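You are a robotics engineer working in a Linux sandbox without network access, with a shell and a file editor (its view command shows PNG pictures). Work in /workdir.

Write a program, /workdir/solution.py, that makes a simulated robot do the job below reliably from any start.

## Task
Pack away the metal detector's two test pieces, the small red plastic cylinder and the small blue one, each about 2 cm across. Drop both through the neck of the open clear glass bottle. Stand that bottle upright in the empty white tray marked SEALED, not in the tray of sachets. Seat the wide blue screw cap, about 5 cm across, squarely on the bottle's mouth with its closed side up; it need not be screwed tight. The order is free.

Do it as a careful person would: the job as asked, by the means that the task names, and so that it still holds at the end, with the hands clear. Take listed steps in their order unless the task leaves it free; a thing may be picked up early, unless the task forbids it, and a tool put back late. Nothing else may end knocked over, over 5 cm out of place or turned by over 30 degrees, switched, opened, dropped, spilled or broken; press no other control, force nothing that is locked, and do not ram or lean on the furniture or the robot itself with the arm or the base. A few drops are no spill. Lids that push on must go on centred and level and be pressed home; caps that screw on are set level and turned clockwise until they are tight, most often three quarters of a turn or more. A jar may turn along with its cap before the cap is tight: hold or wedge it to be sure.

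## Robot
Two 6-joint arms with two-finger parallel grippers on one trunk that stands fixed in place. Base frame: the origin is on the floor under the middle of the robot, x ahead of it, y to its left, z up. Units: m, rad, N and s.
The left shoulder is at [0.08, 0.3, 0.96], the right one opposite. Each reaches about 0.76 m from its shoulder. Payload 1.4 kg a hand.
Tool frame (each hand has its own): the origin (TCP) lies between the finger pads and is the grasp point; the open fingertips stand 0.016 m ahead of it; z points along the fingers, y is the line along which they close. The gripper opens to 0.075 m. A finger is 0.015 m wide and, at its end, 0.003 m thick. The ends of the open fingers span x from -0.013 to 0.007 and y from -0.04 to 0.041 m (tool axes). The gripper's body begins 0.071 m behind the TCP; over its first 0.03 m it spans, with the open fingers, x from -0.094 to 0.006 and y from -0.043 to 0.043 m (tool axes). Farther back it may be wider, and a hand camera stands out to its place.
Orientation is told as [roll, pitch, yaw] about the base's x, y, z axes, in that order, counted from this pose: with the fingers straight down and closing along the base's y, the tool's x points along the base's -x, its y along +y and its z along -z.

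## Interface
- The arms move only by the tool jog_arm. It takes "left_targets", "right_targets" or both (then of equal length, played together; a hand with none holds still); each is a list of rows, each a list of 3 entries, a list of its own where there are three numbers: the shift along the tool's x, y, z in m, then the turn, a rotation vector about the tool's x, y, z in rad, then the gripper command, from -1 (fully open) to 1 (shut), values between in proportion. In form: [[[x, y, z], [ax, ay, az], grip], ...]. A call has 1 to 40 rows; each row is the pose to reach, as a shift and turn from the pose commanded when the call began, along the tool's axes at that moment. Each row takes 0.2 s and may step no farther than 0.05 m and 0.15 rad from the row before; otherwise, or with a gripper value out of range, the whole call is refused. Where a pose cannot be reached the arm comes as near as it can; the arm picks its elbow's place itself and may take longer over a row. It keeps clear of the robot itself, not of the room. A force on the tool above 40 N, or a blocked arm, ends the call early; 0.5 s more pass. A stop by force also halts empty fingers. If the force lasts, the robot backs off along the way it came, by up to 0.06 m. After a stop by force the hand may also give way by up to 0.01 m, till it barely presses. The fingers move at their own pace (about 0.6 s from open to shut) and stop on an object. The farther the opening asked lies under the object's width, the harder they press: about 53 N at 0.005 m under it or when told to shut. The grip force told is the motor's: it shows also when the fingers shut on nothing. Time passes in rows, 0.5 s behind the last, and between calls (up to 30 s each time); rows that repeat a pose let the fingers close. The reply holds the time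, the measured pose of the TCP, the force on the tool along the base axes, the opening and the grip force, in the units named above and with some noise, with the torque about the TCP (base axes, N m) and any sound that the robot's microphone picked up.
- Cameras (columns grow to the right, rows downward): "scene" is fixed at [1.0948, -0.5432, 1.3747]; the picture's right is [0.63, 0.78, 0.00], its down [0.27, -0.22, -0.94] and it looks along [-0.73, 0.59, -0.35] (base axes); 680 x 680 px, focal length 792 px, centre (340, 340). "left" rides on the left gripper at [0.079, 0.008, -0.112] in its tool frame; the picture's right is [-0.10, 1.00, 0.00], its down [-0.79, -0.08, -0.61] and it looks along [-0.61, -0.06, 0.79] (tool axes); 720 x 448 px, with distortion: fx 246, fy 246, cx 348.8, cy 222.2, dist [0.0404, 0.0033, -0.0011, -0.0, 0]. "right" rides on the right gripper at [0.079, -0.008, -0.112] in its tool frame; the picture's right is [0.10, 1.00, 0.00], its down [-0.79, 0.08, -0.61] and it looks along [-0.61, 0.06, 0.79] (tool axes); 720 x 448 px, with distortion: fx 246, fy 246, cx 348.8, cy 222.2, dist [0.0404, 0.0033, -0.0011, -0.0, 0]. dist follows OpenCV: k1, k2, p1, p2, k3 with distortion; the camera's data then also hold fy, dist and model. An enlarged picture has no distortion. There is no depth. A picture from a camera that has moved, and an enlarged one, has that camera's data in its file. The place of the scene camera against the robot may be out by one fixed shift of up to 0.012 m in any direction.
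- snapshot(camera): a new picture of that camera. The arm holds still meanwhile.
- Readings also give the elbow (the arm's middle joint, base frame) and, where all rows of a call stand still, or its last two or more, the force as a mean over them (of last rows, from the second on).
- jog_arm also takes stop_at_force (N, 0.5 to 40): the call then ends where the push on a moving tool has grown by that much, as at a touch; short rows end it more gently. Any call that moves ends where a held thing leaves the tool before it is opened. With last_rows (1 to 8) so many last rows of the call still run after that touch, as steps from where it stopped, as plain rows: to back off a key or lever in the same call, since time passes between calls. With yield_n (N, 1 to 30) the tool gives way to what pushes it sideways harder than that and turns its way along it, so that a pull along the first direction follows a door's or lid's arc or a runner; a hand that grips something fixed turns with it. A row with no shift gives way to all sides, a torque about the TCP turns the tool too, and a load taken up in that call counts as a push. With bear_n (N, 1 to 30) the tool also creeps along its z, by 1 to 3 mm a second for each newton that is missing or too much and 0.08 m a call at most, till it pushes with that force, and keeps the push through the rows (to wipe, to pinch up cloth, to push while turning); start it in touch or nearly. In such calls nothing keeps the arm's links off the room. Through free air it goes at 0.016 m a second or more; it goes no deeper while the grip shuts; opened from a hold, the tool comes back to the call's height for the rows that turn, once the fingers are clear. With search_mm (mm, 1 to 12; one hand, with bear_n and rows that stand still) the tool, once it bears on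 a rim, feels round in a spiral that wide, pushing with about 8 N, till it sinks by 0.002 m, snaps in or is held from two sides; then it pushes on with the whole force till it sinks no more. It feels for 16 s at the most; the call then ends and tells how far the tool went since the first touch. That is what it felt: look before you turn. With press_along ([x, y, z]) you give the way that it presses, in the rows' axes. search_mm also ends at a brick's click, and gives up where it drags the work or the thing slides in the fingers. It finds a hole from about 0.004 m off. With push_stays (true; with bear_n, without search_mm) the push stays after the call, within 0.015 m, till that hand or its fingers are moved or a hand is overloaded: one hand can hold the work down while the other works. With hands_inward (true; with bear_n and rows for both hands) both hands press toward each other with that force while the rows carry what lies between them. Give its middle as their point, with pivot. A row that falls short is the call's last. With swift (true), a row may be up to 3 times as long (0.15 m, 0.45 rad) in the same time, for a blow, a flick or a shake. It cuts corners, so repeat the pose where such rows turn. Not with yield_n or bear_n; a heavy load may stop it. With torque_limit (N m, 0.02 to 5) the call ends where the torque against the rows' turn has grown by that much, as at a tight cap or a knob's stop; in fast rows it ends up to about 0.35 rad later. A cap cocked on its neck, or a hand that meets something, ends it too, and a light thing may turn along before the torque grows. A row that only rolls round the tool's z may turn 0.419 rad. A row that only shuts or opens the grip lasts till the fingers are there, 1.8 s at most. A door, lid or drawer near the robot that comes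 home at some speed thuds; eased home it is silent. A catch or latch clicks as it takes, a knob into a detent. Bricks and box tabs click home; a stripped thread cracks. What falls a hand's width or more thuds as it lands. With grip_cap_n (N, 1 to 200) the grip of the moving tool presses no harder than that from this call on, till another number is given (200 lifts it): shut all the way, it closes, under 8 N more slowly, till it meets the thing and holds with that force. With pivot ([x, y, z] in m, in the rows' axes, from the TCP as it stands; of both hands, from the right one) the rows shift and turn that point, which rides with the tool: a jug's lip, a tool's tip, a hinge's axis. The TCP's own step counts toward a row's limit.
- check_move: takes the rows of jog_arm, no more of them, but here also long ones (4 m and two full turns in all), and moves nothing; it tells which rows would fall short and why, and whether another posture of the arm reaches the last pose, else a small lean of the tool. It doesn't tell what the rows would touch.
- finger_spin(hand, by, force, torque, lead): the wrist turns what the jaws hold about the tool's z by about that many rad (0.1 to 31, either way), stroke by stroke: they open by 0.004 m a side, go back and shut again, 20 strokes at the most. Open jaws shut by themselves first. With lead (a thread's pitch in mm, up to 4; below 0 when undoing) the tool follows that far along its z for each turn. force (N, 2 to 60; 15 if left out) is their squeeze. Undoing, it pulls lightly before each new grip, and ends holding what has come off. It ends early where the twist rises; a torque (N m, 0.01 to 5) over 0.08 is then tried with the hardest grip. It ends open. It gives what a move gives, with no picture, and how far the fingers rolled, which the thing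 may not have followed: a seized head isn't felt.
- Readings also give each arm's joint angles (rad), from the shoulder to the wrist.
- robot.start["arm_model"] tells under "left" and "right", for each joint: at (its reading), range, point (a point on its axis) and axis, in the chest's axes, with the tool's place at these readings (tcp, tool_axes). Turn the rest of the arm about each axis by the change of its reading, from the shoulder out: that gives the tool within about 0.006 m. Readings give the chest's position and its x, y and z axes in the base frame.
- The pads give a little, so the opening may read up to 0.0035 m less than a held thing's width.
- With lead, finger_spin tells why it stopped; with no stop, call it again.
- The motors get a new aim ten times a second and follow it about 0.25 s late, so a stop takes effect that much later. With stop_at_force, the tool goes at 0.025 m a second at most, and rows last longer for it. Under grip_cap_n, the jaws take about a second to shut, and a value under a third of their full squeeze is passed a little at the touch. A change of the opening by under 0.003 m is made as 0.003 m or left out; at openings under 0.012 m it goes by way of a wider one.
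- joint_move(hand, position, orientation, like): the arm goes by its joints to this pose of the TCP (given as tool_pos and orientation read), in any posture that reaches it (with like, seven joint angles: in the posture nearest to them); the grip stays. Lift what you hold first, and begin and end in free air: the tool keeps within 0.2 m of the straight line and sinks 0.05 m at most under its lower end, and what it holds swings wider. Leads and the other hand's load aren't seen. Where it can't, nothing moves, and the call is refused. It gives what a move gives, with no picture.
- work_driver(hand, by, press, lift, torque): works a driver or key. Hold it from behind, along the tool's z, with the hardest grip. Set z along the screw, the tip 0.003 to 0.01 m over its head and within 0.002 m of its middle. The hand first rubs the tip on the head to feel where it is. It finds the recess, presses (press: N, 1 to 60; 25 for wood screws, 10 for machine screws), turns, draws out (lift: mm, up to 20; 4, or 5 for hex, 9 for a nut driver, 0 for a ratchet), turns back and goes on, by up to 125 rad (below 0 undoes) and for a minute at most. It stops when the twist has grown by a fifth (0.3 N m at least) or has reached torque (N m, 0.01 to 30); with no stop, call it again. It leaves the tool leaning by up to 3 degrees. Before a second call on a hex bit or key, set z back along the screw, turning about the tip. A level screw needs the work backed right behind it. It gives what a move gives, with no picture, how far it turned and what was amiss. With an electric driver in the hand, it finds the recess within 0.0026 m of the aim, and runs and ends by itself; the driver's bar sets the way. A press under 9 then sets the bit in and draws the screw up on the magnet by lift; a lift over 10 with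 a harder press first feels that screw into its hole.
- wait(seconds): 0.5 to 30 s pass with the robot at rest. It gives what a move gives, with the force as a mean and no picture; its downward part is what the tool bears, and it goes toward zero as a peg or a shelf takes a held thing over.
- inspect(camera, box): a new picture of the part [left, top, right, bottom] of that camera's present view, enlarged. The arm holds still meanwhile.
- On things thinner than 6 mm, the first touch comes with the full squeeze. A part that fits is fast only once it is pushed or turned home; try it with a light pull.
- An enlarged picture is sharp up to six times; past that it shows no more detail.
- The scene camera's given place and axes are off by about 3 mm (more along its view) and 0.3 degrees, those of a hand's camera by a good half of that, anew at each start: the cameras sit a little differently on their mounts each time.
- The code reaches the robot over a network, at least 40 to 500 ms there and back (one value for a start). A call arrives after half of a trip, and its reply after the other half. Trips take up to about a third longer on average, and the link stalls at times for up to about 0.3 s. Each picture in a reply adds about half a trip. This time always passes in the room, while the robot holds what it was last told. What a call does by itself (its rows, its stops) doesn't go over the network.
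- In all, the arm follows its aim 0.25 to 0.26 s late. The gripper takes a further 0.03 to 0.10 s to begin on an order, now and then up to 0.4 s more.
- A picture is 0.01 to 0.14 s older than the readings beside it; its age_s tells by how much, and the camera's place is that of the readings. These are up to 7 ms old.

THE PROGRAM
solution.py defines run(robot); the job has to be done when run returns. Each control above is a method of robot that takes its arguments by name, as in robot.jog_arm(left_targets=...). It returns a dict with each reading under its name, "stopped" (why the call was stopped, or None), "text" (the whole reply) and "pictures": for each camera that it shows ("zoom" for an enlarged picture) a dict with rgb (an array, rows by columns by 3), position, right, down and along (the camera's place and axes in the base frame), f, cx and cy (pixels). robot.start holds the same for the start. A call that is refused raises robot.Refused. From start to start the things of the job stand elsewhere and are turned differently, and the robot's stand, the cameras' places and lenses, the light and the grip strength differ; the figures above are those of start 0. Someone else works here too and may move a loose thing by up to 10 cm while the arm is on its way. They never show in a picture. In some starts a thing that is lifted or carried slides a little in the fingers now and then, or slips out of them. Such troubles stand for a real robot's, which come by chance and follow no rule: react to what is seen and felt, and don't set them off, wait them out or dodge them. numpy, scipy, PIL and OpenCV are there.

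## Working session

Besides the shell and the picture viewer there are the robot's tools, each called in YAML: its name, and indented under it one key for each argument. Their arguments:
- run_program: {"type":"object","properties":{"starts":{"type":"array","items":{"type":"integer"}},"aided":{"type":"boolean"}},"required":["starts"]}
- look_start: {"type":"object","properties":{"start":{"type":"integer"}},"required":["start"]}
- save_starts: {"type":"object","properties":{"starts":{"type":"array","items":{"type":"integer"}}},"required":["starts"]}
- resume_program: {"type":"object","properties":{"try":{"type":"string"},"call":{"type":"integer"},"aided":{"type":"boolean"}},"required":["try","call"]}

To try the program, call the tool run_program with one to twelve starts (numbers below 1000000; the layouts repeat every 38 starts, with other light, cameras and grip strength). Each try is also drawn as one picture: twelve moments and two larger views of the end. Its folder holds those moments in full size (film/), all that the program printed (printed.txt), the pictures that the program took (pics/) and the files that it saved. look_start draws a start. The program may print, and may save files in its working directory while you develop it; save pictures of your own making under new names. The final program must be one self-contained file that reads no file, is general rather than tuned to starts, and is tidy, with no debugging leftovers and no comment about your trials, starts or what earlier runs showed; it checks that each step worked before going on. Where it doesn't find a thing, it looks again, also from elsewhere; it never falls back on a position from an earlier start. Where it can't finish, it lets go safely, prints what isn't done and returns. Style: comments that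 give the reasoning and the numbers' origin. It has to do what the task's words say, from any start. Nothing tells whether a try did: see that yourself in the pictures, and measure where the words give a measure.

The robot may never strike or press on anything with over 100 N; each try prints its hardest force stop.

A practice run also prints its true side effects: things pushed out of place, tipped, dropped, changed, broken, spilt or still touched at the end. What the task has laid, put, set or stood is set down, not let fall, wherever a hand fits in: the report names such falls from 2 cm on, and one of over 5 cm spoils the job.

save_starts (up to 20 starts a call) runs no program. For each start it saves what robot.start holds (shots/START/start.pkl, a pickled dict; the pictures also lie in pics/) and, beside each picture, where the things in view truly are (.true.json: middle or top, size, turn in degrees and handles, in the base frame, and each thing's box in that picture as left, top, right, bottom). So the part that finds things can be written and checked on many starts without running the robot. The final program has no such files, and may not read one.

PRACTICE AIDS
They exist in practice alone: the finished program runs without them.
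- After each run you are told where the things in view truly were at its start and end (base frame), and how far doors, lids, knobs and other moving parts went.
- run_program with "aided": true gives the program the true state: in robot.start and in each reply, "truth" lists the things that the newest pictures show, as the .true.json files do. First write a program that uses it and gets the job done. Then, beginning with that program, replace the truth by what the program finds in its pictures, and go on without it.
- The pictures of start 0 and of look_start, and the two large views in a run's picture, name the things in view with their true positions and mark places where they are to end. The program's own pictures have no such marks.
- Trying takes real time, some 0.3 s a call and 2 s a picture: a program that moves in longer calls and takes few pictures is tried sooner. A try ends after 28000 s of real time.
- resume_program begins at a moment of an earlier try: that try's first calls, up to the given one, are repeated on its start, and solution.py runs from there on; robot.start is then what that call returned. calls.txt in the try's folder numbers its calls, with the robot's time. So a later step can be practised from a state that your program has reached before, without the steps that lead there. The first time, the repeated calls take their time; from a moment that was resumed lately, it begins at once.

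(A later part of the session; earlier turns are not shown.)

```bash
cd /workdir && ./build.sh final && wc solution.py && awk 'length>120' solution.py; grep -n -E 'note\(|DEV|truth|open\(|pickle|start [0-9]|trial|earlier run' solution.py; python3 -m pyflakes solution.py 2>&1 | head; python3 - <<'E'
import ast,re
s=open('/workdir/solution.py').read()
t=ast.parse(s)
names=set()
for n in ast.walk(t):
    if isinstance(n,(ast.FunctionDef,ast.ClassDef)): names.add(n.name)
    if isinstance(n,ast.Name) and isinstance(n.ctx,ast.Store): names.add(n.id)
    if isinstance(n,ast.Attribute) and isinstance(n.ctx,ast.Store): names.add(n.attr)
    if isinstance(n,ast.arg): names.add(n.arg)
    if isinstance(n,ast.alias): names.add(n.asname or n.name)
print([n for n in names if len(re.findall(r'\b'+re.escape(n)+r'\b',s))<2])
E
cat src/b_view.py src/c_search.py | grep -v '#DEV'
```

```text
 1421  9790 76475 solution.py
python3.13: No module named pyflakes
[]

# ---------------------------------------------------------------- pictures

Fit = namedtuple("Fit", "centre axis quality")  # quality: the share of the outline that the picture bears out


def best_of(fits):
    return max(fits, key=lambda fit: fit.quality)


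class View:
    """A picture with its camera's place (eye) and axes (columns: right, down, along)."""

    def __init__(self, picture):
        self.rgb = np.ascontiguousarray(picture["rgb"], np.uint8)
        self.eye = np.array(picture["position"], float)
        axes = np.column_stack([picture["right"], picture["down"], picture["along"]])
        self.axes = Rotation.from_matrix(axes).as_matrix()
        self.f = float(picture["f"])
        # The centre is counted from the picture's corner; arrays count from the first pixel's middle.
        self.centre = np.array([picture["cx"], picture["cy"]]) - 0.5
        self.dist = np.array(picture.get("dist", np.zeros(5)), float)
        self.size = np.array(self.rgb.shape[1::-1])
        self.white = np.ones(3)
        self.open = np.ones(self.rgb.shape[:2], bool)  # False where the gripper hides the room

    def project(self, points):
        local = (points - self.eye) @ self.axes
        xy = np.clip(local[..., :2] / np.maximum(local[..., 2:], 1e-3), -4, 4)
        if self.dist.any():
            k1, k2, p1, p2, k3 = self.dist
            r2 = (xy ** 2).sum(-1, keepdims=True)
            skew = np.array([p2, p1])
            xy = xy * (1 + r2 * (k1 + r2 * (k2 + r2 * k3)) + 2 * (xy @ skew)[..., None]) + r2 * skew
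        return xy * self.f + self.centre

    def rays(self, pixels):
        """Unit directions, in the base frame, through these pixels."""
        xy = (np.asarray(pixels, float).reshape(-1, 1, 2) - self.centre) / self.f
        xy = cv2.undistortPoints(xy, np.eye(3), self.dist)[:, 0]
        return unit(np.c_[xy, np.ones(len(xy))]) @ self.axes.T

    def look_up(self, image, pixels):
        """Nearest values of an image; zero outside it."""
        u, v = np.moveaxis(np.rint(pixels).astype(int), -1, 0)
        inside = (u >= 0) & (v >= 0) & (u < self.size[0]) & (v < self.size[1])
        return (image[v * inside, u * inside].T * inside.T).T

    def sees(self, points):
        return self.look_up(self.open, self.project(points))

    def scale(self, point):
        """Pixels to the metre at this point."""
        return self.f / max((point - self.eye) @ self.axes[:, 2], 0.02)


def room_turn(view, doubt):
    """The rotation that makes the room's straight edges run along the base axes."""
    grey = cv2.cvtColor(view.rgb, cv2.COLOR_RGB2GRAY)
    found = cv2.createLineSegmentDetector().detect(grey)[0]
    if found is None:
        return np.eye(3)
    ends = found.reshape(-1, 2, 2)
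    span = length(ends[:, 0] - ends[:, 1])
    keep = (span > 18) & view.look_up(view.open, ends.mean(1))
    if keep.sum() < 10:
        return np.eye(3)
    # Each edge and the eye span a plane, which holds the axis that the edge runs along.
    normals = unit(np.cross(view.rays(ends[keep, 0]), view.rays(ends[keep, 1])))
    trust = (np.minimum(span[keep], 100) / 30) ** 1.5 / 0.012 ** 2
    total = np.zeros(3)
    for gate in np.geomspace(max(doubt, 0.015), 0.006, 14):
        turned = normals @ turn(total).T
        axis = np.eye(3)[np.abs(turned).argmin(1)]
        miss, slope = (turned * axis).sum(1), np.cross(turned, axis)
        weighted = slope.T * trust / (1 + (miss / gate) ** 2) ** 2
        total -= np.linalg.solve(weighted @ slope + np.eye(3) / doubt ** 2, weighted @ miss + total / doubt ** 2)
    return turn(total)


def white_of(view):
    """The camera's colour cast: walls and steel, which fill most of any picture, are grey."""
    pixels = view.rgb[view.open][::7].astype(float)
    pixels = pixels[(pixels.max(1) < 250) & (pixels.min(1) > 50) & (pixels.min(1) > 0.5 * pixels.max(1))]
    return np.median(pixels / pixels.mean(1, keepdims=True), axis=0) if len(pixels) else np.ones(3)


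def tint(rgb, name):
    """How far the thing's own colour outweighs the others: 0 for grey, about 0.6 on the things."""
    red, green, blue = np.moveaxis(rgb, -1, 0)
    own, other = (red, np.maximum(green, blue)) if name == "red piece" else (blue, np.maximum(red, green))
    return (own - other) / (own + 12)


def edge_field(view, blur):
    """Per pixel, the edge's direction as a doubled angle, with a length that saturates at 1.

    An edge is weighed against the grain and against its surroundings, so that faint glass on the bare
    table counts for as much as sharp clutter does.
    """
    image = cv2.GaussianBlur(view.rgb.astype(np.float32), (0, 0), blur)
    gx, gy = (cv2.Sobel(image, -1, *order, scale=0.125) for order in ((1, 0), (0, 1)))
    field = cv2.GaussianBlur(np.dstack([(gx * gx - gy * gy).mean(2), (2 * gx * gy).mean(2)]), (0, 0), 0.8)
    power = length(field)
    grain = max(4 * np.percentile(power[::3, ::3], 30), 1 / max(blur, 1) ** 2)
    around = cv2.GaussianBlur(power, (0, 0), 3 + 10 * blur)
    return field / (power + grain + 0.5 * around)[..., None] * view.open[..., None]


def edge_match(view, field, points, tangents):
    """For each model point, how well an edge of the picture runs along its tangent (-1 to 1)."""
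    pixels = view.project(points)
    tx, ty = np.moveaxis(unit(view.project(points + 1e-3 * tangents) - pixels), -1, 0)
    seen = view.look_up(field, pixels)
    return seen[..., 0] * (ty * ty - tx * tx) - seen[..., 1] * 2 * tx * ty


def ring(radius, height, count):
    """Points and tangents of a level circle."""
    spokes = heading(np.arange(count) * 2 * np.pi / count)
    return radius * spokes + height * UP, np.cross(UP, spokes)


def cylinder_outline(view, shape, centre, axis, count=90):
    """Points on a cylinder's silhouette, evenly spaced in the picture, with their outward normals there."""
    points = centre + np.vstack([ring(r, z, 120)[0] for r, z in shape]) @ swing(UP, axis).T
    pixels = view.project(points)
    hull = cv2.convexHull(pixels.astype(np.float32), returnPoints=False).ravel()
    hull = np.r_[hull, hull[0]]
    sides = np.diff(pixels[hull], axis=0)
    way = np.r_[0, np.cumsum(length(sides))]
    marks = (np.arange(count) + 0.5) * way[-1] / count
    normals = unit(sides[np.searchsorted(way, marks) - 1]) @ [[0, -1], [1, 0]]
    return np.column_stack([np.interp(marks, way, column) for column in points[hull].T]), normals


def bottle_edges(eye, mouths, parts, count):
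    """Points and tangents on the rim's two circles and on both flanks of the profile's first parts."""
    mouths = np.asarray(mouths)[..., None, :]
    toward = (eye - mouths) * LEVEL
    across = np.cross(UP, unit(toward))
    points, tangents = [], []
    # The rim is a ridge between two bevels: from above, the outer bevel's foot shows on the near side
    # and the inner one's on the far side.
    angle = (((np.arange(2 * count) + 0.5) / (2 * count) - 0.5) * np.pi)[:, None]
    for side, foot in ((1, NECK), (-1, BORE)):
        spoke = side * (np.cos(angle) * unit(toward) + np.sin(angle) * across)
        for radius, height in (BOTTLE[0], (foot, BOTTLE[1][1])):
            points.append(mouths + radius * spoke + height * UP)
            tangents.append(np.cross(UP, spoke))
    for (r0, z0), (r1, z1) in zip(BOTTLE[1:1 + parts], BOTTLE[2:]):
        share = (np.arange(count) + 0.5) / count
        radius, height, flare = r0 + share * (r1 - r0), z0 + share * (z1 - z0), (r1 - r0) / (z1 - z0)
        # On the silhouette the surface's normal is square to the line of sight.
        cos = np.clip((radius + flare * (eye[2] - mouths[..., 2] - height)) / length(toward), -1, 1)[..., None]
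        for side in (-1, 1):
            spoke = cos * unit(toward) + side * np.sqrt(1 - cos ** 2) * across
            points.append(mouths + radius[:, None] * spoke + height[:, None] * UP)
            tangents.append(UP + flare * spoke)
    return np.concatenate(points, -2), np.concatenate(tangents, -2)


def bottle_match(view, field, points, tangents):
    """Half of a whole bottle's points are the rim's, half the flanks'. Both must show: any upright fits a flank."""
    match = edge_match(view, field, points, tangents)
    return np.sqrt(np.maximum(match.reshape(*match.shape[:-1], 2, -1).mean(-1), 0).prod(-1))


def snap_to_edges(view, outline, centre, axis, reach, free_axis=False, name=None):
    """Shift (and lean) a model until its outline lies on the picture's edges."""
    image = cv2.GaussianBlur((view.rgb / view.white).astype(np.float32), (0, 0), 0.8)
    for window in np.geomspace(max(reach, 4), 4, 8):
        points, normals = outline(centre, axis)
        pixels = view.project(points)
        steps = np.arange(-int(window) - 3, int(window) + 4)
        probes = pixels[:, None] + steps[:, None] * normals[:, None]
        along = (normals @ [[0, 1], [-1, 0]])[:, None]
        colours = np.mean([cv2.remap(image, (probes + k * along).astype(np.float32), None, cv2.INTER_LINEAR,
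                                     borderMode=cv2.BORDER_REPLICATE) for k in (-2, 0, 2)], axis=0)
        strength = length(np.gradient(colours, axis=1))
        if name:
            own = np.clip(tint(colours, name) / 0.3, 0.05, 1)
            strength *= np.roll(own, 3, axis=1) * (1.3 - np.roll(own, -3, axis=1))
        best = 3 + (strength * np.exp(-(steps / window) ** 2))[:, 3:-3].argmax(1)
        before, peak, after = (strength[np.arange(len(best)), best + k] for k in (-1, 0, 1))
        miss = steps[best] + np.clip(0.5 * (after - before) / np.maximum(2 * peak - before - after, 1e-3), -1, 1)
        clear = peak ** 2 / (peak ** 2 + 2.0 ** 2) * view.sees(points)
        motions = list(np.eye(3)) + [np.cross(pin, points - centre) / 0.02 for pin in np.eye(3) if free_axis]
        slope = np.column_stack([((view.project(points + 1e-4 * m) - pixels) * normals).sum(1) / 1e-4 for m in motions])
        step = np.zeros(len(motions))
        for gate in (window, window / 2, window / 3, window / 4):
            weighted = slope.T * clear / (1 + ((miss - slope @ step) / gate) ** 2) ** 2
            step = np.linalg.solve(weighted @ slope + np.eye(len(step)) / 0.01 ** 2, weighted @ miss)
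        centre = centre + step[:3]
        if free_axis:
            axis = turn(step[3:] / 0.02) @ axis
    return Fit(centre, axis, np.mean(clear * (np.abs(miss - slope @ step) < 1.5)))


def fit_cylinder(view, name, centre, axis=UP, free_axis=False, reach=0.003):
    def outline(centre, axis):
        return cylinder_outline(view, SHAPES[name], centre, axis)
    return snap_to_edges(view, outline, centre, axis, reach * view.scale(centre), free_axis, name)


def peaks(score, spacing, count):
    """Indices of the highest local maxima, best first."""
    found = np.argwhere((score == ndimage.maximum_filter(score, spacing)) & (score > 0))
    return [tuple(index) for index in found[np.argsort(-score[tuple(found.T)])[:count]]]


def seek_cylinder(view, name, guess, axis=UP, free_axis=False, doubt=0.025):
    """Find a cylinder in an enlarged picture: slide its silhouette over the colour, then fit. It is sought no
    farther from the guess than the doubt, since the room holds other red and blue things."""
    colour = np.clip((tint(cv2.blur(view.rgb, (3, 3)) / view.white, name) - 0.1) / 0.2, 0, 1).astype(np.float32)
    pixel = view.project(guess)
    outline = view.project(cylinder_outline(view, SHAPES[name], guess, axis, 40)[0]) - pixel
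    half = int(1.3 * np.abs(outline).max()) + 2
    inner, outer = (cv2.fillConvexPoly(np.zeros((2 * half + 1,) * 2, np.float32),
                                       np.rint(grow * outline + half).astype(np.int32), 1) for grow in (1, 1.3))
    stamp = inner / inner.sum() - 0.7 * (outer - inner) / (outer - inner).sum()
    score = cv2.filter2D(colour, -1, stamp, borderType=cv2.BORDER_REPLICATE)
    score *= length(np.indices(view.size).T - pixel) < doubt * view.scale(guess)
    starts = [view.eye + view.rays([u, v])[0] * length(guess - view.eye) for v, u in peaks(score - 0.25, half, 2)]
    return best_of(fit_cylinder(view, name, start, axis, free_axis) for start in starts + [guess])


def mouth_outline(view, mouth, parts=1):
    points, tangents = bottle_edges(view.eye, mouth, parts, 14)
    return points, unit(view.project(points + 1e-4 * tangents) - view.project(points)) @ [[0, -1], [1, 0]]


def seek_mouth(view, guess, depth_doubt, side_doubt=1.0):
    """Find the bottle's mouth in an enlarged picture, by the edges of its rim and neck."""
    scale, distance = view.scale(guess), length(guess - view.eye)
    stride = max(1, int(round(0.0003 * scale)))
    field = edge_field(view, max(1.0, 0.7 * stride))[::stride, ::stride]
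    pad = int(0.04 * scale / stride)
    rows, columns = field.shape[:2]
    cos, sin = (np.pad(field[..., k], pad) for k in (0, 1))
    allowed = length(np.indices((columns, rows)).T * stride - view.project(guess)) < side_doubt * scale
    starts = []
    # Steps of 2.5 % in distance change the rim's radius by less than half a millimetre.
    count = int(np.ceil(depth_doubt / distance / 0.025))
    for ratio in 1.025 ** np.arange(-count, count + 1):
        mouth = view.eye + ratio * (guess - view.eye)
        points, normals = mouth_outline(view, mouth)
        offsets = np.clip(np.rint((view.project(points) - view.project(mouth)) / stride).astype(int) + pad, 0, 2 * pad)
        score = np.zeros((rows, columns), np.float32)
        for (u, v), (nx, ny) in zip(offsets, normals.tolist()):
            score += (nx * nx - ny * ny) * cos[v:v + rows, u:u + columns] + 2 * nx * ny * sin[v:v + rows, u:u + columns]
        v, u = np.unravel_index((score * allowed).argmax(), score.shape)
        ray = view.rays([u * stride, v * stride])[0]
        starts.append((score[v, u], view.eye + ray * ((mouth - view.eye) @ view.axes[:, 2]) / (ray @ view.axes[:, 2])))
    fits, sharp = [], edge_field(view, 1.0)
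    for _, start in sorted(starts, key=lambda start: -start[0])[:3]:
        mouth = snap_to_edges(view, lambda mouth, _: mouth_outline(view, mouth), start, UP, 0.0007 * scale)[0]
        points, tangents = bottle_edges(view.eye, mouth, 4, 20)
        shown = np.maximum(view.sees(points).reshape(2, -1).mean(1), [0.4, 0.25])
        fits.append(Fit(mouth, UP, bottle_match(view, sharp, points, tangents) / np.sqrt(shown.prod())))
    return best_of(fits)


def hide_cylinder(view, name, centre, axis):
    outline = view.project(cylinder_outline(view, SHAPES[name], centre, axis)[0])
    covered = cv2.fillConvexPoly(np.zeros(view.open.shape, np.uint8), outline.astype(np.int32), 1)
    view.open &= cv2.dilate(covered, np.ones((9, 9), np.uint8)) == 0


# ---------------------------------------------------------------- searching the table

CELL = 0.003  # of the grid on which trays are sought: about a pixel of the lookouts' pictures


def on_level(view, pixels, height):
    """Where the lines of sight through these pixels come down to this height."""
    rays = view.rays(pixels)
    return view.eye + rays * (height - view.eye[2]) / np.minimum(rays[:, 2:], -1e-3)


def in_workspace(points):
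    """In front of the robot, and no more than a hand's width beyond either shoulder's reach of 0.76 m."""
    x, y = points[..., 0], points[..., 1]
    return (x > 0.3) & (np.hypot(x - 0.08, np.abs(y) - 0.3) < 0.84)


def colour_mask(view, name):
    return (tint(cv2.blur(view.rgb, (3, 3)) / view.white, name) > 0.22) & view.open


def cylinder_candidates(view, name, height, count=3):
    """Places of the colour patches that look most like the cylinder with its middle at this height. Glare may
    bleach its top, so a poor likeness will do."""
    labels, boxes, middles = cv2.connectedComponentsWithStats(colour_mask(view, name).astype(np.uint8))[1:]
    places = on_level(view, np.nan_to_num(middles), height)
    scored = []
    for label in np.flatnonzero(in_workspace(places) & (boxes[:, 4] > 20)):
        outline = view.project(cylinder_outline(view, SHAPES[name], places[label], UP, 24)[0])
        model = cv2.fillConvexPoly(np.zeros(labels.shape, np.uint8), np.rint(outline).astype(np.int32), 1) > 0
        shared = (labels[model] == label).sum()
        scored.append((shared / (model.sum() + boxes[label, 4] - shared), label))
    return [places[label] for overlap, label in sorted(scored, reverse=True)[:count] if overlap > 0.15]


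def table_grid(height, cell):
    """A square of places that holds the workspace however it is turned: x by column, y by row."""
    count = int(1.5 / cell)
    cells = (np.indices((count, count)).T - (count - 1) / 2) * cell
    return np.dstack([cells + [0.6, 0.0], np.full((count, count), height)])


def bottle_candidates(views, count=3):
    """Places of the mouth at which all the pictures together best show the outline of an upright bottle."""
    grid, total = table_grid(TABLE + BOTTLE_HEIGHT + TRAY_FLOOR / 2, 0.004), 0
    for view in views:
        pixels = np.indices(view.size // 2).T * 2
        places = on_level(view, pixels, grid[0, 0, 2]).reshape(*pixels.shape[:2], 3)
        possible, field = in_workspace(places), edge_field(view, 0.3)
        score = np.zeros(possible.shape)
        score[possible] = np.concatenate([bottle_match(view, field, *bottle_edges(view.eye, some, 4, 6))
                                          for some in np.array_split(places[possible], 30)])
        score = cv2.resize(ndimage.maximum_filter(score, 3), tuple(view.size), interpolation=cv2.INTER_NEAREST)
        total = total + view.look_up(score, view.project(grid))
    return [grid[index] for index in peaks(ndimage.gaussian_filter(total, 0.7), 15, count)]


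class Tray:
    """A rectangular tray, by the middle of its rim and the heading of its long side."""

    def __init__(self, size, centre, yaw, quality):
        self.half, self.centre, self.axes = np.array(size[:2]) / 2, centre, turn([0, 0, yaw])
        self.quality = quality

    def outside(self, points):
        """Level distance from the rim's outer edge; negative inside."""
        beyond = np.abs(((points - self.centre) @ self.axes)[..., :2]) - self.half + TRAY_CORNER
        return length(np.maximum(beyond, 0)) + np.minimum(beyond.max(-1), 0) - TRAY_CORNER


def find_tray(views, size, foreign):
    """The best match of a tray's rim in the pictures laid flat at the rim's height. Any share of the tray
    that lies on foreign cells of the grid counts against it."""
    grid, slope = table_grid(TABLE + size[2], CELL), 0
    for view in views:
        pixels = view.project(grid).astype(np.float32)
        grey = cv2.GaussianBlur(cv2.cvtColor(view.rgb, cv2.COLOR_RGB2GRAY).astype(np.float32), (0, 0), 0.7)
        gradient = np.dstack(np.gradient(cv2.remap(grey, pixels, None, cv2.INTER_LINEAR))[::-1])
        # Glare on the steel fades outward on all sides, as a rim does; the median over 45 mm takes such ramps out.
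        gradient -= cv2.resize(cv2.medianBlur(gradient[1::3, 1::3].copy(), 5), gradient.shape[1::-1])
        usable = ndimage.binary_erosion(view.look_up(view.open, pixels), iterations=2) & (grid[..., 0] > 0.3)
        slope = slope + gradient / np.hypot(length(gradient), 2.0)[..., None] * usable[..., None] / len(views)
    count, middle, trays = len(grid), grid.mean((0, 1)), []
    for yaw in np.arange(0, 90, 2) * DEG:
        warp = cv2.getRotationMatrix2D(((count - 1) / 2,) * 2, yaw / DEG, 1)
        turned = cv2.transform(cv2.warpAffine(slope.astype(np.float32), warp, (count, count)), warp[:, :2])
        turned_foreign = cv2.warpAffine(foreign.astype(np.float32), warp, (count, count))
        rising = turned ** 3 / ((turned ** 2).sum(2, keepdims=True) + 1e-6)  # only edges square to the axis count
        for quarter, sides in enumerate((size[:2], size[1::-1])):
            scores = []
            for axis, sign in itertools.product((0, 1), (-1, 1)):
                span = int((sides[1 - axis] / 2 - TRAY_CORNER) / CELL) * 2 + 1
                run = sign * cv2.blur(rising[..., axis], (span, 1) if axis else (1, span))
                outer, inner = (np.roll(run, -sign * round((sides[axis] / 2 - inset) / CELL), 1 - axis)
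                                for inset in (0, TRAY_RIM))
                # The white rim is lit from above: brighter than the wall inside it and, but for glare,
                # than what lies outside.
                scores.append((np.maximum(-outer, 0.5 * outer) + np.maximum(inner, -0.3 * inner)) / 2)
            score = 0.7 * np.mean(scores, 0) + 0.3 * np.min(scores, 0)
            score -= cv2.blur(turned_foreign, [int(side / CELL) for side in sides])
            score *= cv2.warpAffine(in_workspace(grid).astype(np.uint8), warp, (count, count))
            index = np.unravel_index(score.argmax(), score.shape)
            centre = middle + turn([0, 0, yaw]) @ (grid[index] - middle)
            trays.append(Tray(size, centre, yaw + quarter * np.pi / 2, score[index]))
    return best_of(trays)


def printed_cells(views):
    """Where on the grid the sachets lie. Their magenta print covers a fifth of their tray, in patches 90 mm apart."""
    grid, printed = table_grid(TABLE + 0.02, CELL), False
    for view in views:
        red, green, blue = np.moveaxis(view.look_up(view.rgb, view.project(grid)) / view.white, -1, 0)
        magenta = (red > 1.3 * green + 5) & (blue > 1.15 * green + 5) & (red > 120) & in_workspace(grid)
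        printed |= ndimage.uniform_filter(magenta.astype(np.float32), int(0.12 / CELL)) > 0.02
    return printed


def find_sealed_tray(views):
    """The tray marked SEALED is told by its size and by being empty: its lettering may face any way."""
    return find_tray(views, SEALED_TRAY, ndimage.binary_erosion(printed_cells(views), iterations=int(0.04 / CELL)))


def find_sachet_tray(views):
    """This one stands off to the side, where only the camera most nearly over it shows much of it."""
    grid, printed = table_grid(TABLE, CELL), printed_cells(views)
    view = min(views, key=lambda view: length((view.eye - grid[printed]) * LEVEL).sum())
    shown = ndimage.binary_erosion(view.sees(grid), iterations=int(0.045 / CELL))
    return find_tray([view], SACHET_TRAY, shown & ~printed_cells([view]))
```

```bash
cd /workdir && mkdir -p dev/src_v4 && cp src/*.py dev/src_v4/ && md5sum solution.py && cat runs/0[2-4]*/printed.txt | grep -E 'Trying again' | cut -c1-90 | sed 's/row [0-9]*/row N/' | sort | uniq -c | sort -rn
```

```text
e05abbca0b00170496052304aede58e9  solution.py
     48 Trying again: the right arm fell short of its aim.
     11 Trying again: the blue piece is not where it was.
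      6 Trying again: the bottle is not where it was.
      6 Trying again: TEST FALL.
      6 Trying again: TEST DROP red piece.
      4 Trying again: the fingers did not close on the blue piece.
      4 Trying again: stopped in row N (right hand): the held thing left the tool; the commanded p
      4 Trying again: TEST DROP blue piece.
      3 Trying again: T.
      2 Trying again: the fingers did not close on the bottle.
      1 Trying again: the red piece is not where it was.
      1 Trying again: the left arm stopped: stopped in row N (left hand): the held thing left the 
      1 Trying again: the left arm fell short of its aim.
      1 Trying again: stopped in row N (left hand): the held thing left the tool; the commanded p
      1 Trying again: cannot make out the blue piece in the fingers.
```

run_program:
  starts: [28,29,30,31,32,33,34,35,36,37]

```text
start 28: the program ran to its end; ended at 326 s after 211 calls; force stops 0; side effects: none; picture: runs/042_start28/film.png
truly, at the start (base frame, m): test piece middle [0.61, -0.161, 0.891], turned 131.0 degrees; lab bottle middle [0.623, -0.062, 0.948], turned 100.0 degrees; test piece middle [0.551, -0.076, 0.891], turned -9.0 degrees; tray middle [0.632, -0.32, 0.9], turned 86.0 degrees; cap middle [0.58, 0.033, 0.893], turned 90.0 degrees; powder sachet middle [0.579, 0.296, 0.888], turned 89.0 degrees; powder sachet middle [0.577, 0.367, 0.888], turned 88.0 degrees; powder sachet middle [0.577, 0.367, 0.896], turned 87.0 degrees; powder sachet middle [0.577, 0.434, 0.888], turned 93.0 degrees; powder sachet middle [0.577, 0.434, 0.896], turned 90.0 degrees; tray middle [0.62, 0.4, 0.895], turned -90.0 degrees; powder sachet middle [0.664, 0.296, 0.896], turned 92.0 degrees; powder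 sachet middle [0.576, 0.503, 0.888], turned 91.0 degrees; powder sachet middle [0.665, 0.365, 0.888], turned 89.0 degrees; powder sachet middle [0.665, 0.365, 0.896], turned 90.0 degrees; desiccant canister middle [0.629, -0.481, 0.894], turned 80.0 degrees
truly, at the end (base frame, m): lab bottle middle [0.603, -0.315, 0.952], turned 75.0 degrees; tray middle [0.631, -0.32, 0.9], turned 86.0 degrees; cap middle [0.603, -0.315, 1.017], turned 55.0 degrees
truly, parts that move: metal detector reject flap turns from 0 (shut) to 50 (open) degrees: -0 at the start, -0 to -0 on the way, -0 at the end; metal detector main switch turns from 0 (shut) to 90 (open) degrees: 0 at the start, 0 to 0 on the way, 0 at the end; metal detector reset button slides from 0 (shut) to 3 (open) mm: -0 at the start, -0 to -0 on the way, -0 at the end
Done.

start 29: the program ran to its end; ended at 279 s after 250 calls; force stops 0; side effects: none; picture: runs/042_start29/film.png
truly, at the start (base frame, m): test piece middle [0.479, 0.033, 0.891], turned -179.0 degrees; lab bottle middle [0.627, 0.065, 0.948], turned -135.0 degrees; test piece middle [0.567, -0.065, 0.891], turned 50.0 degrees; tray middle [0.542, -0.243, 0.9], turned -126.0 degrees; cap middle [0.494, 0.15, 0.893], turned 90.0 degrees; powder sachet middle [0.529, 0.346, 0.888], turned 89.0 degrees; powder sachet middle [0.527, 0.417, 0.896], turned 87.0 degrees; powder sachet middle [0.614, 0.346, 0.896], turned 92.0 degrees; powder sachet middle [0.527, 0.484, 0.888], turned 93.0 degrees; powder sachet middle [0.527, 0.484, 0.896], turned 90.0 degrees; tray middle [0.57, 0.45, 0.895], turned -90.0 degrees; powder sachet middle [0.615, 0.415, 0.896], turned 90.0 degrees; powder sachet middle [0.526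, 0.553, 0.888], turned 91.0 degrees; powder sachet middle [0.614, 0.484, 0.888], turned 89.0 degrees; powder sachet middle [0.614, 0.484, 0.896], turned 89.0 degrees; desiccant canister middle [0.579, -0.431, 0.894], turned 80.0 degrees
truly, at the end (base frame, m): lab bottle middle [0.537, -0.249, 0.952], turned -161.0 degrees; tray middle [0.542, -0.243, 0.9], turned -126.0 degrees; cap middle [0.537, -0.249, 1.017], turned 50.0 degrees
truly, parts that move: metal detector reject flap turns from 0 (shut) to 50 (open) degrees: -0 at the start, -0 to -0 on the way, -0 at the end; metal detector main switch turns from 0 (shut) to 90 (open) degrees: 0 at the start, 0 to 0 on the way, 0 at the end
Trying again: stopped in row 7 (right hand): the held thing left the tool; the commanded pose is now the measured one.
Done.

start 30: the program ran to its end; ended at 233 s after 209 calls; force stops 0; side effects: lab bottle broken; lab bottle/cap lies loose on lab bottle, it isn't pressed or screwed on; bit~0/1 is still touched; bit~0/5 is still touched; lab bottle was dropped, not set down; picture: runs/042_start30/film.png
truly, at the start (base frame, m): test piece middle [0.535, 0.028, 0.891], turned -66.0 degrees; lab bottle middle [0.673, 0.061, 0.948], turned -150.0 degrees; test piece middle [0.524, 0.152, 0.891], turned 93.0 degrees; tray middle [0.617, -0.156, 0.9], turned -102.0 degrees; cap middle [0.542, 0.2, 0.893], turned 90.0 degrees; powder sachet middle [0.577, 0.467, 0.896], turned 87.0 degrees; desiccant canister middle [0.629, -0.381, 0.894], turned 80.0 degrees; desiccant canister middle [0.628, -0.422, 0.894], turned -72.0 degrees; desiccant dish middle [0.65, -0.4, 0.891], turned 90.0 degrees; desiccant canister middle [0.671, -0.381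, 0.894], turned 66.0 degrees; powder sachet middle [0.577, 0.534, 0.888], turned 93.0 degrees; powder sachet middle [0.577, 0.534, 0.896], turned 90.0 degrees; tray middle [0.62, 0.5, 0.895], turned -90.0 degrees; desiccant canister middle [0.671, -0.421, 0.894], turned -154.0 degrees; powder sachet middle [0.665, 0.465, 0.888], turned 89.0 degrees; powder sachet middle [0.665, 0.465, 0.896], turned 90.0 degrees
truly, at the end (base frame, m): test piece middle [0.535, 0.028, 0.891], turned -66.0 degrees; test piece middle [0.524, 0.152, 0.891], turned 93.0 degrees; tray middle [0.617, -0.156, 0.9], turned -103.0 degrees; cap middle [0.542, 0.2, 0.893], turned 90.0 degrees; powder sachet middle [0.579, 0.396, 0.888], turned 89.0 degrees; desiccant canister middle [0.629, -0.381, 0.894], turned 80.0 degrees; powder sachet middle [0.577, 0.467, 0.896], turned 87.0 degrees; powder sachet middle [0.577, 0.467, 0.888], turned 88.0 degrees; desiccant canister middle [0.628, -0.422, 0.894], turned -72.0 degrees; desiccant dish middle [0.65, -0.4, 0.891], turned 90.0 degrees; powder sachet middle [0.664, 0.396, 0.896], turned 92.0 degrees; desiccant canister middle [0.671, -0.381, 0.894], turned 66.0 degrees; powder sachet middle [0.664, 0.396, 0.888], turned 92.0 degrees; desiccant canister middle [0.671, -0.421, 0.894], turned -154.0 degrees; powder sachet middle [0.577, 0.534, 0.896], turned 90.0 degrees; powder sachet middle [0.577, 0.534, 0.888], turned 93.0 degrees
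truly, parts that move: metal detector reject flap turns from 0 (shut) to 50 (open) degrees: -0 at the start, -0 to -0 on the way, -0 at the end; metal detector main switch turns from 0 (shut) to 90 (open) degrees: 0 at the start, 0 to 0 on the way, 0 at the end; metal detector reset button slides from 0 (shut) to 3 (open) mm: -0 at the start, -0 to -0 on the way, -0 at the end
Trying again: stopped in row 22 (right hand): the held thing left the tool; the commanded pose is now the measured one.
Giving up: cannot find the bottle.
Not done: the red piece is not in the bottle; the blue piece is not in the bottle; the bottle is not in the SEALED tray; the cap is not seated.

start 31: the program ran to its end; ended at 290 s after 219 calls; force stops 0; side effects: none; picture: runs/042_start31/film.png
truly, at the start (base frame, m): test piece middle [0.568, -0.133, 0.891], turned 159.0 degrees; lab bottle middle [0.741, -0.056, 0.948], turned 144.0 degrees; test piece middle [0.549, -0.04, 0.891], turned -166.0 degrees; tray middle [0.66, -0.278, 0.9], turned -85.0 degrees; cap middle [0.58, 0.043, 0.893], turned 90.0 degrees; powder sachet middle [0.579, 0.296, 0.888], turned 89.0 degrees; powder sachet middle [0.577, 0.367, 0.888], turned 88.0 degrees; powder sachet middle [0.577, 0.367, 0.896], turned 87.0 degrees; powder sachet middle [0.577, 0.434, 0.888], turned 93.0 degrees; powder sachet middle [0.577, 0.434, 0.896], turned 90.0 degrees; tray middle [0.62, 0.4, 0.895], turned -90.0 degrees; powder sachet middle [0.664, 0.296, 0.896], turned 92.0 degrees; powder sachet middle [0.576, 0.503, 0.888], turned 91.0 degrees; powder sachet middle [0.665, 0.365, 0.888], turned 89.0 degrees; powder sachet middle [0.665, 0.365, 0.896], turned 90.0 degrees; desiccant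 canister middle [0.629, -0.481, 0.894], turned 80.0 degrees
truly, at the end (base frame, m): lab bottle middle [0.624, -0.28, 0.952], turned 126.0 degrees; tray middle [0.659, -0.278, 0.9], turned -85.0 degrees; cap middle [0.624, -0.28, 1.017], turned 58.0 degrees
truly, parts that move: metal detector reject flap turns from 0 (shut) to 50 (open) degrees: -0 at the start, -0 to -0 on the way, -0 at the end; metal detector main switch turns from 0 (shut) to 90 (open) degrees: 0 at the start, 0 to 0 on the way, 0 at the end; metal detector reset button slides from 0 (shut) to 3 (open) mm: -0 at the start, -0 to -0 on the way, -0 at the end
Done.

start 32: the program ran to its end; ended at 296 s after 187 calls; force stops 0; side effects: none; picture: runs/042_start32/film.png
truly, at the start (base frame, m): test piece middle [0.604, -0.114, 0.891], turned 73.0 degrees; lab bottle middle [0.619, 0.106, 0.948], turned -23.0 degrees; test piece middle [0.478, 0.084, 0.891], turned 178.0 degrees; tray middle [0.544, -0.265, 0.9], turned 88.0 degrees; cap middle [0.53, 0.142, 0.893], turned 90.0 degrees; powder sachet middle [0.529, 0.296, 0.888], turned 89.0 degrees; powder sachet middle [0.527, 0.367, 0.888], turned 88.0 degrees; powder sachet middle [0.527, 0.367, 0.896], turned 87.0 degrees; powder sachet middle [0.527, 0.434, 0.888], turned 93.0 degrees; powder sachet middle [0.527, 0.434, 0.896], turned 90.0 degrees; tray middle [0.57, 0.4, 0.895], turned -90.0 degrees; powder sachet middle [0.614, 0.296, 0.888], turned 92.0 degrees; powder sachet middle [0.614, 0.296, 0.896], turned 92.0 degrees; powder sachet middle [0.615, 0.365, 0.888], turned 89.0 degrees; powder sachet middle [0.615, 0.365, 0.896], turned 90.0 degrees; powder sachet middle [0.526, 0.503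, 0.888], turned 91.0 degrees
truly, at the end (base frame, m): lab bottle middle [0.531, -0.255, 0.952], turned -54.0 degrees; tray middle [0.544, -0.265, 0.9], turned 88.0 degrees; cap middle [0.531, -0.255, 1.017], turned 51.0 degrees
truly, parts that move: metal detector reject flap turns from 0 (shut) to 50 (open) degrees: -0 at the start, -0 to -0 on the way, -0 at the end; metal detector main switch turns from 0 (shut) to 90 (open) degrees: 0 at the start, 0 to 0 on the way, 0 at the end; metal detector reset button slides from 0 (shut) to 3 (open) mm: -0 at the start, -0 to -0 on the way, -0 at the end
Done.

start 33: the program ran to its end; ended at 338 s after 244 calls; force stops 0; side effects: none; picture: runs/042_start33/film.png
truly, at the start (base frame, m): test piece middle [0.579, -0.021, 0.891], turned 130.0 degrees; lab bottle middle [0.681, -0.011, 0.948], turned -75.0 degrees; test piece middle [0.591, 0.04, 0.891], turned -114.0 degrees; tray middle [0.648, -0.207, 0.9], turned 46.0 degrees; cap middle [0.601, 0.15, 0.893], turned 90.0 degrees; powder sachet middle [0.627, 0.417, 0.888], turned 88.0 degrees; powder sachet middle [0.627, 0.417, 0.896], turned 87.0 degrees; powder sachet middle [0.627, 0.484, 0.888], turned 93.0 degrees; powder sachet middle [0.627, 0.484, 0.896], turned 90.0 degrees; desiccant canister middle [0.679, -0.431, 0.894], turned 80.0 degrees; tray middle [0.67, 0.45, 0.895], turned -90.0 degrees; powder sachet middle [0.714, 0.346, 0.896], turned 92.0 degrees; desiccant canister middle [0.678, -0.472, 0.894], turned -72.0 degrees; powder sachet middle [0.715, 0.415, 0.888], turned 89.0 degrees; powder sachet middle [0.715, 0.415, 0.896], turned 90.0 degrees; desiccant dish middle [0.7, -0.45, 0.891], turned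 90.0 degrees
truly, at the end (base frame, m): lab bottle middle [0.608, -0.24, 0.952], turned -92.0 degrees; tray middle [0.648, -0.207, 0.9], turned 46.0 degrees; cap middle [0.608, -0.24, 1.017], turned 51.0 degrees
truly, parts that move: metal detector reject flap turns from 0 (shut) to 50 (open) degrees: -0 at the start, -0 to -0 on the way, -0 at the end; metal detector main switch turns from 0 (shut) to 90 (open) degrees: 0 at the start, 0 to 0 on the way, 0 at the end
Done.

start 34: the program ran to its end; ended at 283 s after 204 calls; force stops 0; side effects: none; picture: runs/042_start34/film.png
truly, at the start (base frame, m): test piece middle [0.56, -0.054, 0.891], turned -165.0 degrees; lab bottle middle [0.638, 0.07, 0.948], turned -5.0 degrees; test piece middle [0.53, 0.03, 0.891], turned -64.0 degrees; tray middle [0.591, -0.198, 0.9], turned -11.0 degrees; cap middle [0.539, 0.15, 0.893], turned 90.0 degrees; powder sachet middle [0.579, 0.346, 0.888], turned 89.0 degrees; powder sachet middle [0.577, 0.417, 0.896], turned 87.0 degrees; powder sachet middle [0.577, 0.484, 0.888], turned 93.0 degrees; powder sachet middle [0.577, 0.484, 0.896], turned 90.0 degrees; desiccant canister middle [0.629, -0.431, 0.894], turned 80.0 degrees; tray middle [0.62, 0.45, 0.895], turned -90.0 degrees; desiccant canister middle [0.628, -0.472, 0.894], turned -72.0 degrees; powder sachet middle [0.665, 0.415, 0.888], turned 89.0 degrees; powder sachet middle [0.665, 0.415, 0.896], turned 90.0 degrees; desiccant dish middle [0.65, -0.45, 0.891], turned 90.0 degrees; desiccant canister middle [0.671, -0.431, 0.894], turned 66.0 degrees
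truly, at the end (base frame, m): lab bottle middle [0.584, -0.193, 0.952], turned -27.0 degrees; tray middle [0.591, -0.198, 0.9], turned -11.0 degrees; cap middle [0.584, -0.193, 1.017], turned 58.0 degrees
truly, parts that move: metal detector reject flap turns from 0 (shut) to 50 (open) degrees: -0 at the start, -0 to -0 on the way, -0 at the end
Done.

start 35: the program ran to its end; ended at 280 s after 214 calls; force stops 0; side effects: none; picture: runs/042_start35/film.png
truly, at the start (base frame, m): test piece middle [0.564, -0.162, 0.891], turned 155.0 degrees; lab bottle middle [0.745, -0.101, 0.948], turned -9.0 degrees; test piece middle [0.525, -0.07, 0.891], turned 146.0 degrees; tray middle [0.585, -0.319, 0.9], turned -85.0 degrees; cap middle [0.58, 0.014, 0.893], turned 90.0 degrees; powder sachet middle [0.579, 0.296, 0.888], turned 89.0 degrees; powder sachet middle [0.577, 0.367, 0.888], turned 88.0 degrees; powder sachet middle [0.577, 0.367, 0.896], turned 87.0 degrees; powder sachet middle [0.577, 0.434, 0.888], turned 93.0 degrees; powder sachet middle [0.577, 0.434, 0.896], turned 90.0 degrees; tray middle [0.62, 0.4, 0.895], turned -90.0 degrees; powder sachet middle [0.664, 0.296, 0.896], turned 92.0 degrees; powder sachet middle [0.576, 0.503, 0.888], turned 91.0 degrees; powder sachet middle [0.665, 0.365, 0.888], turned 89.0 degrees; powder sachet middle [0.665, 0.365, 0.896], turned 90.0 degrees; desiccant canister middle [0.629, -0.481, 0.894], turned 80.0 degrees
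truly, at the end (base frame, m): lab bottle middle [0.58, -0.325, 0.952], turned -27.0 degrees; tray middle [0.585, -0.319, 0.9], turned -85.0 degrees; cap middle [0.58, -0.325, 1.017], turned 56.0 degrees
truly, parts that move: metal detector main switch turns from 0 (shut) to 90 (open) degrees: 0 at the start, 0 to 0 on the way, 0 at the end; metal detector reject flap turns from 0 (shut) to 50 (open) degrees: -0 at the start, -0 to -0 on the way, -0 at the end; metal detector reset button slides from 0 (shut) to 3 (open) mm: -0 at the start, -0 to -0 on the way, -0 at the end
Done.

start 36: the program ran to its end; ended at 242 s after 207 calls; force stops 0; side effects: none; picture: runs/042_start36/film.png
truly, at the start (base frame, m): test piece middle [0.529, -0.082, 0.891], turned -86.0 degrees; lab bottle middle [0.661, 0.057, 0.948], turned 128.0 degrees; test piece middle [0.585, -0.002, 0.891], turned -68.0 degrees; tray middle [0.573, -0.271, 0.9], turned 17.0 degrees; cap middle [0.53, 0.118, 0.893], turned 90.0 degrees; powder sachet middle [0.529, 0.346, 0.888], turned 89.0 degrees; powder sachet middle [0.527, 0.417, 0.888], turned 88.0 degrees; powder sachet middle [0.527, 0.417, 0.896], turned 87.0 degrees; desiccant canister middle [0.579, -0.431, 0.894], turned 80.0 degrees; powder sachet middle [0.614, 0.346, 0.896], turned 92.0 degrees; powder sachet middle [0.527, 0.484, 0.888], turned 93.0 degrees; powder sachet middle [0.527, 0.484, 0.896], turned 90.0 degrees; tray middle [0.57, 0.45, 0.895], turned -90.0 degrees; desiccant canister middle [0.578, -0.472, 0.894], turned -72.0 degrees; powder sachet middle [0.615, 0.415, 0.888], turned 89.0 degrees; powder sachet middle [0.615, 0.415, 0.896], turned 90.0 degrees
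truly, at the end (base frame, m): lab bottle middle [0.564, -0.272, 0.952], turned 101.0 degrees; tray middle [0.573, -0.271, 0.9], turned 17.0 degrees; cap middle [0.564, -0.272, 1.017], turned 49.0 degrees
truly, parts that move: metal detector reject flap turns from 0 (shut) to 50 (open) degrees: -0 at the start, -0 to -0 on the way, -0 at the end; metal detector main switch turns from 0 (shut) to 90 (open) degrees: 0 at the start, 0 to 0 on the way, 0 at the end; metal detector reset button slides from 0 (shut) to 3 (open) mm: -0 at the start, -0 to -0 on the way, -0 at the end; capsule counter count dial turns from 0 (shut) to 180 (open) degrees: 0 at the start, 0 to 0 on the way, 0 at the end
Done.

start 37: the program ran to its end; ended at 278 s after 243 calls; force stops 0; side effects: none; picture: runs/042_start37/film.png
truly, at the start (base frame, m): test piece middle [0.501, 0.04, 0.891], turned -66.0 degrees; lab bottle middle [0.636, 0.103, 0.948], turned -32.0 degrees; test piece middle [0.52, 0.181, 0.891], turned 30.0 degrees; tray middle [0.543, -0.155, 0.9], turned 178.0 degrees; cap middle [0.58, 0.2, 0.893], turned 90.0 degrees; powder sachet middle [0.529, 0.396, 0.888], turned 89.0 degrees; powder sachet middle [0.527, 0.467, 0.888], turned 88.0 degrees; powder sachet middle [0.527, 0.467, 0.896], turned 87.0 degrees; desiccant canister middle [0.578, -0.422, 0.894], turned -72.0 degrees; desiccant dish middle [0.6, -0.4, 0.891], turned 90.0 degrees; powder sachet middle [0.614, 0.396, 0.896], turned 92.0 degrees; desiccant canister middle [0.621, -0.421, 0.894], turned -154.0 degrees; tray middle [0.57, 0.5, 0.895], turned -90.0 degrees; powder sachet middle [0.527, 0.534, 0.888], turned 93.0 degrees; powder sachet middle [0.527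, 0.534, 0.896], turned 90.0 degrees; powder sachet middle [0.615, 0.465, 0.888], turned 89.0 degrees
truly, at the end (base frame, m): lab bottle middle [0.548, -0.152, 0.952], turned -57.0 degrees; tray middle [0.543, -0.155, 0.9], turned 178.0 degrees; cap middle [0.548, -0.152, 1.017], turned 52.0 degrees
truly, parts that move: metal detector reject flap turns from 0 (shut) to 50 (open) degrees: -0 at the start, -0 to -0 on the way, -0 at the end; metal detector main switch turns from 0 (shut) to 90 (open) degrees: 0 at the start, 0 to 0 on the way, 0 at the end
Done.
```

View /workdir/runs/042_start30/film.png

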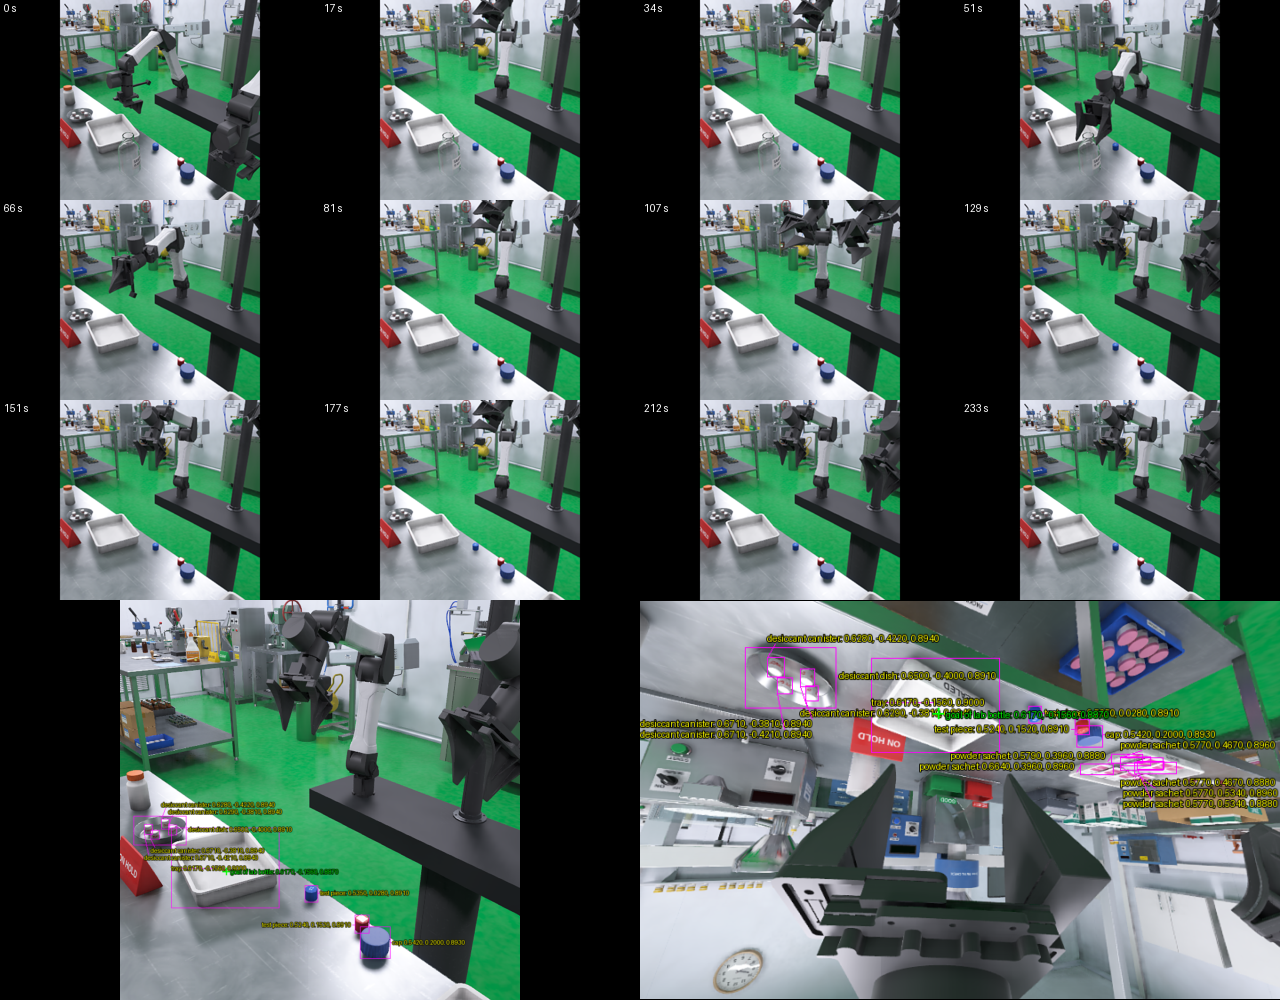

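```bash
cd /workdir && sed -n 25,50p runs/042_start30/calls.txt; ls runs/042_start30/film runs/042_start30/pics | head -60; cat runs/042_start30/printed.txt; grep -n -B1 -A3 'left the tool' runs/041_start172/notes.txt | cut -c1-220
```

```text
25 27.8 s inspect
26 33.9 s inspect
27 38.9 s jog_arm
28 40.1 s jog_arm
29 40.4 s snapshot
30 40.9 s inspect
31 43.7 s jog_arm
32 44.7 s jog_arm
33 45.8 s jog_arm
34 47.2 s jog_arm
35 48.3 s jog_arm
36 49.3 s jog_arm
37 50.4 s jog_arm
38 51.4 s jog_arm
39 52.4 s jog_arm
40 53.5 s jog_arm
41 54.6 s jog_arm
42 55.6 s jog_arm
43 57.5 s jog_arm
44 57.8 s snapshot
45 58.3 s snapshot
46 65.6 s jog_arm
47 66.7 s joint_move
48 68.5 s jog_arm
49 73.2 s jog_arm
50 74.2 s joint_move
runs/042_start30/film:
00_0s.png
01_17s.png
02_34s.png
03_51s.png
04_66s.png
05_81s.png
06_107s.png
07_129s.png
08_151s.png
09_177s.png
10_212s.png
11_233s.png

runs/042_start30/pics:
000_left.json
000_left.png
000_right.json
000_right.png
000_scene.json
000_scene.png
010_left.json
010_left.png
011_right.json
011_right.png
012_scene.json
012_scene.png
013_zoom.json
013_zoom.png
014_zoom.json
014_zoom.png
015_zoom.json
015_zoom.png
016_zoom.json
016_zoom.png
017_zoom.json
017_zoom.png
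018_zoom.json
018_zoom.png
019_zoom.json
019_zoom.png
020_zoom.json
020_zoom.png
021_zoom.json
021_zoom.png
022_zoom.json
022_zoom.png
024_zoom.json
024_zoom.png
025_zoom.json
025_zoom.png
026_zoom.json
026_zoom.png
027_zoom.json
027_zoom.png
028_zoom.json
028_zoom.png
029_zoom.json
029_zoom.png
030_zoom.json
Trying again: stopped in row 22 (right hand): the held thing left the tool; the commanded pose is now the measured one.
Giving up: cannot find the bottle.
Not done: the red piece is not in the bottle; the blue piece is not in the bottle; the bottle is not in the SEALED tray; the cap is not seated.
48-40 t44 tray [0.61,-0.203,0.92] [0.613,-0.204,0.92]
49:42 t52 TEXT (stopped in row 25 (left hand): the held thing left the tool; the commanded pose is now the measured one)
50-42 t52 . l 32 [0.65,-0.095,1.12] [77.3,85.7,-6.3] [-1.1,2.5,155.2] 0.0
51-43 t53 .anchor [0.3,0.5,0.1] [-0.0,-0.0,-1.0]
52:43 t53 setback stopped in row 25 (left hand): the held thing left the tool; the commanded pose is now the measured one
53-44 t54 . l 3 [0.65,-0.095,1.12] [0.1,0.3,0.1] [-0.098,-0.003,-0.005] 0.0654
54-45 t58 . l 19 [0.322,0.248,1.319] [2.0,-1.7,-1.1] [1.6,1.9,3.1] 0.0744
55-46 t59 .anchor [2.0,-1.8,-1.1] [-0.5,2.0,2.6]
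```

View /workdir/runs/042_start30/film/04_66s.png

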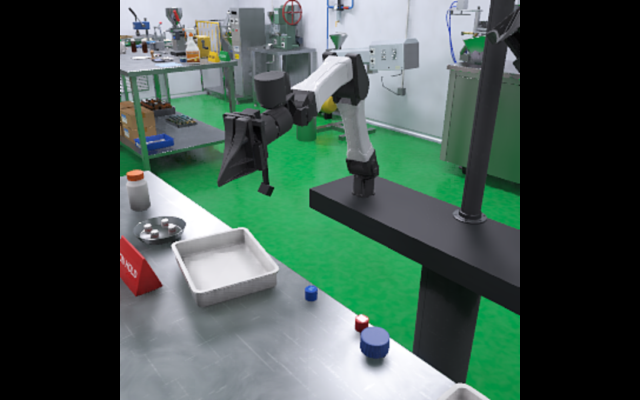

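```bash
cd /workdir && ls runs/042_start30/pics | grep -E '_(left|right|scene).png' | tr '\n' ' '
```

```text
000_left.png 000_right.png 000_scene.png 010_left.png 011_right.png 012_scene.png 035_right.png 053_left.png 054_scene.png 062_left.png 063_right.png 064_scene.png 094_left.png 095_right.png 096_scene.png 123_left.png 124_right.png 126_scene.png 152_left.png 153_right.png 154_scene.png 185_left.png 186_right.png 187_scene.png 213_left.png 214_right.png 215_scene.png 
```

```bash
cd /workdir && python3 - <<'E'
import cv2,numpy as np
d='runs/042_start30/pics/'
ims=[cv2.imread(d+n) for n in ('010_left.png','062_left.png','011_right.png','063_right.png','123_left.png','124_right.png')]
cv2.imwrite('dev/v.jpg',np.vstack([np.hstack(ims[i:i+2]) for i in (0,2,4)]))
E
```

```text
(no output)
```

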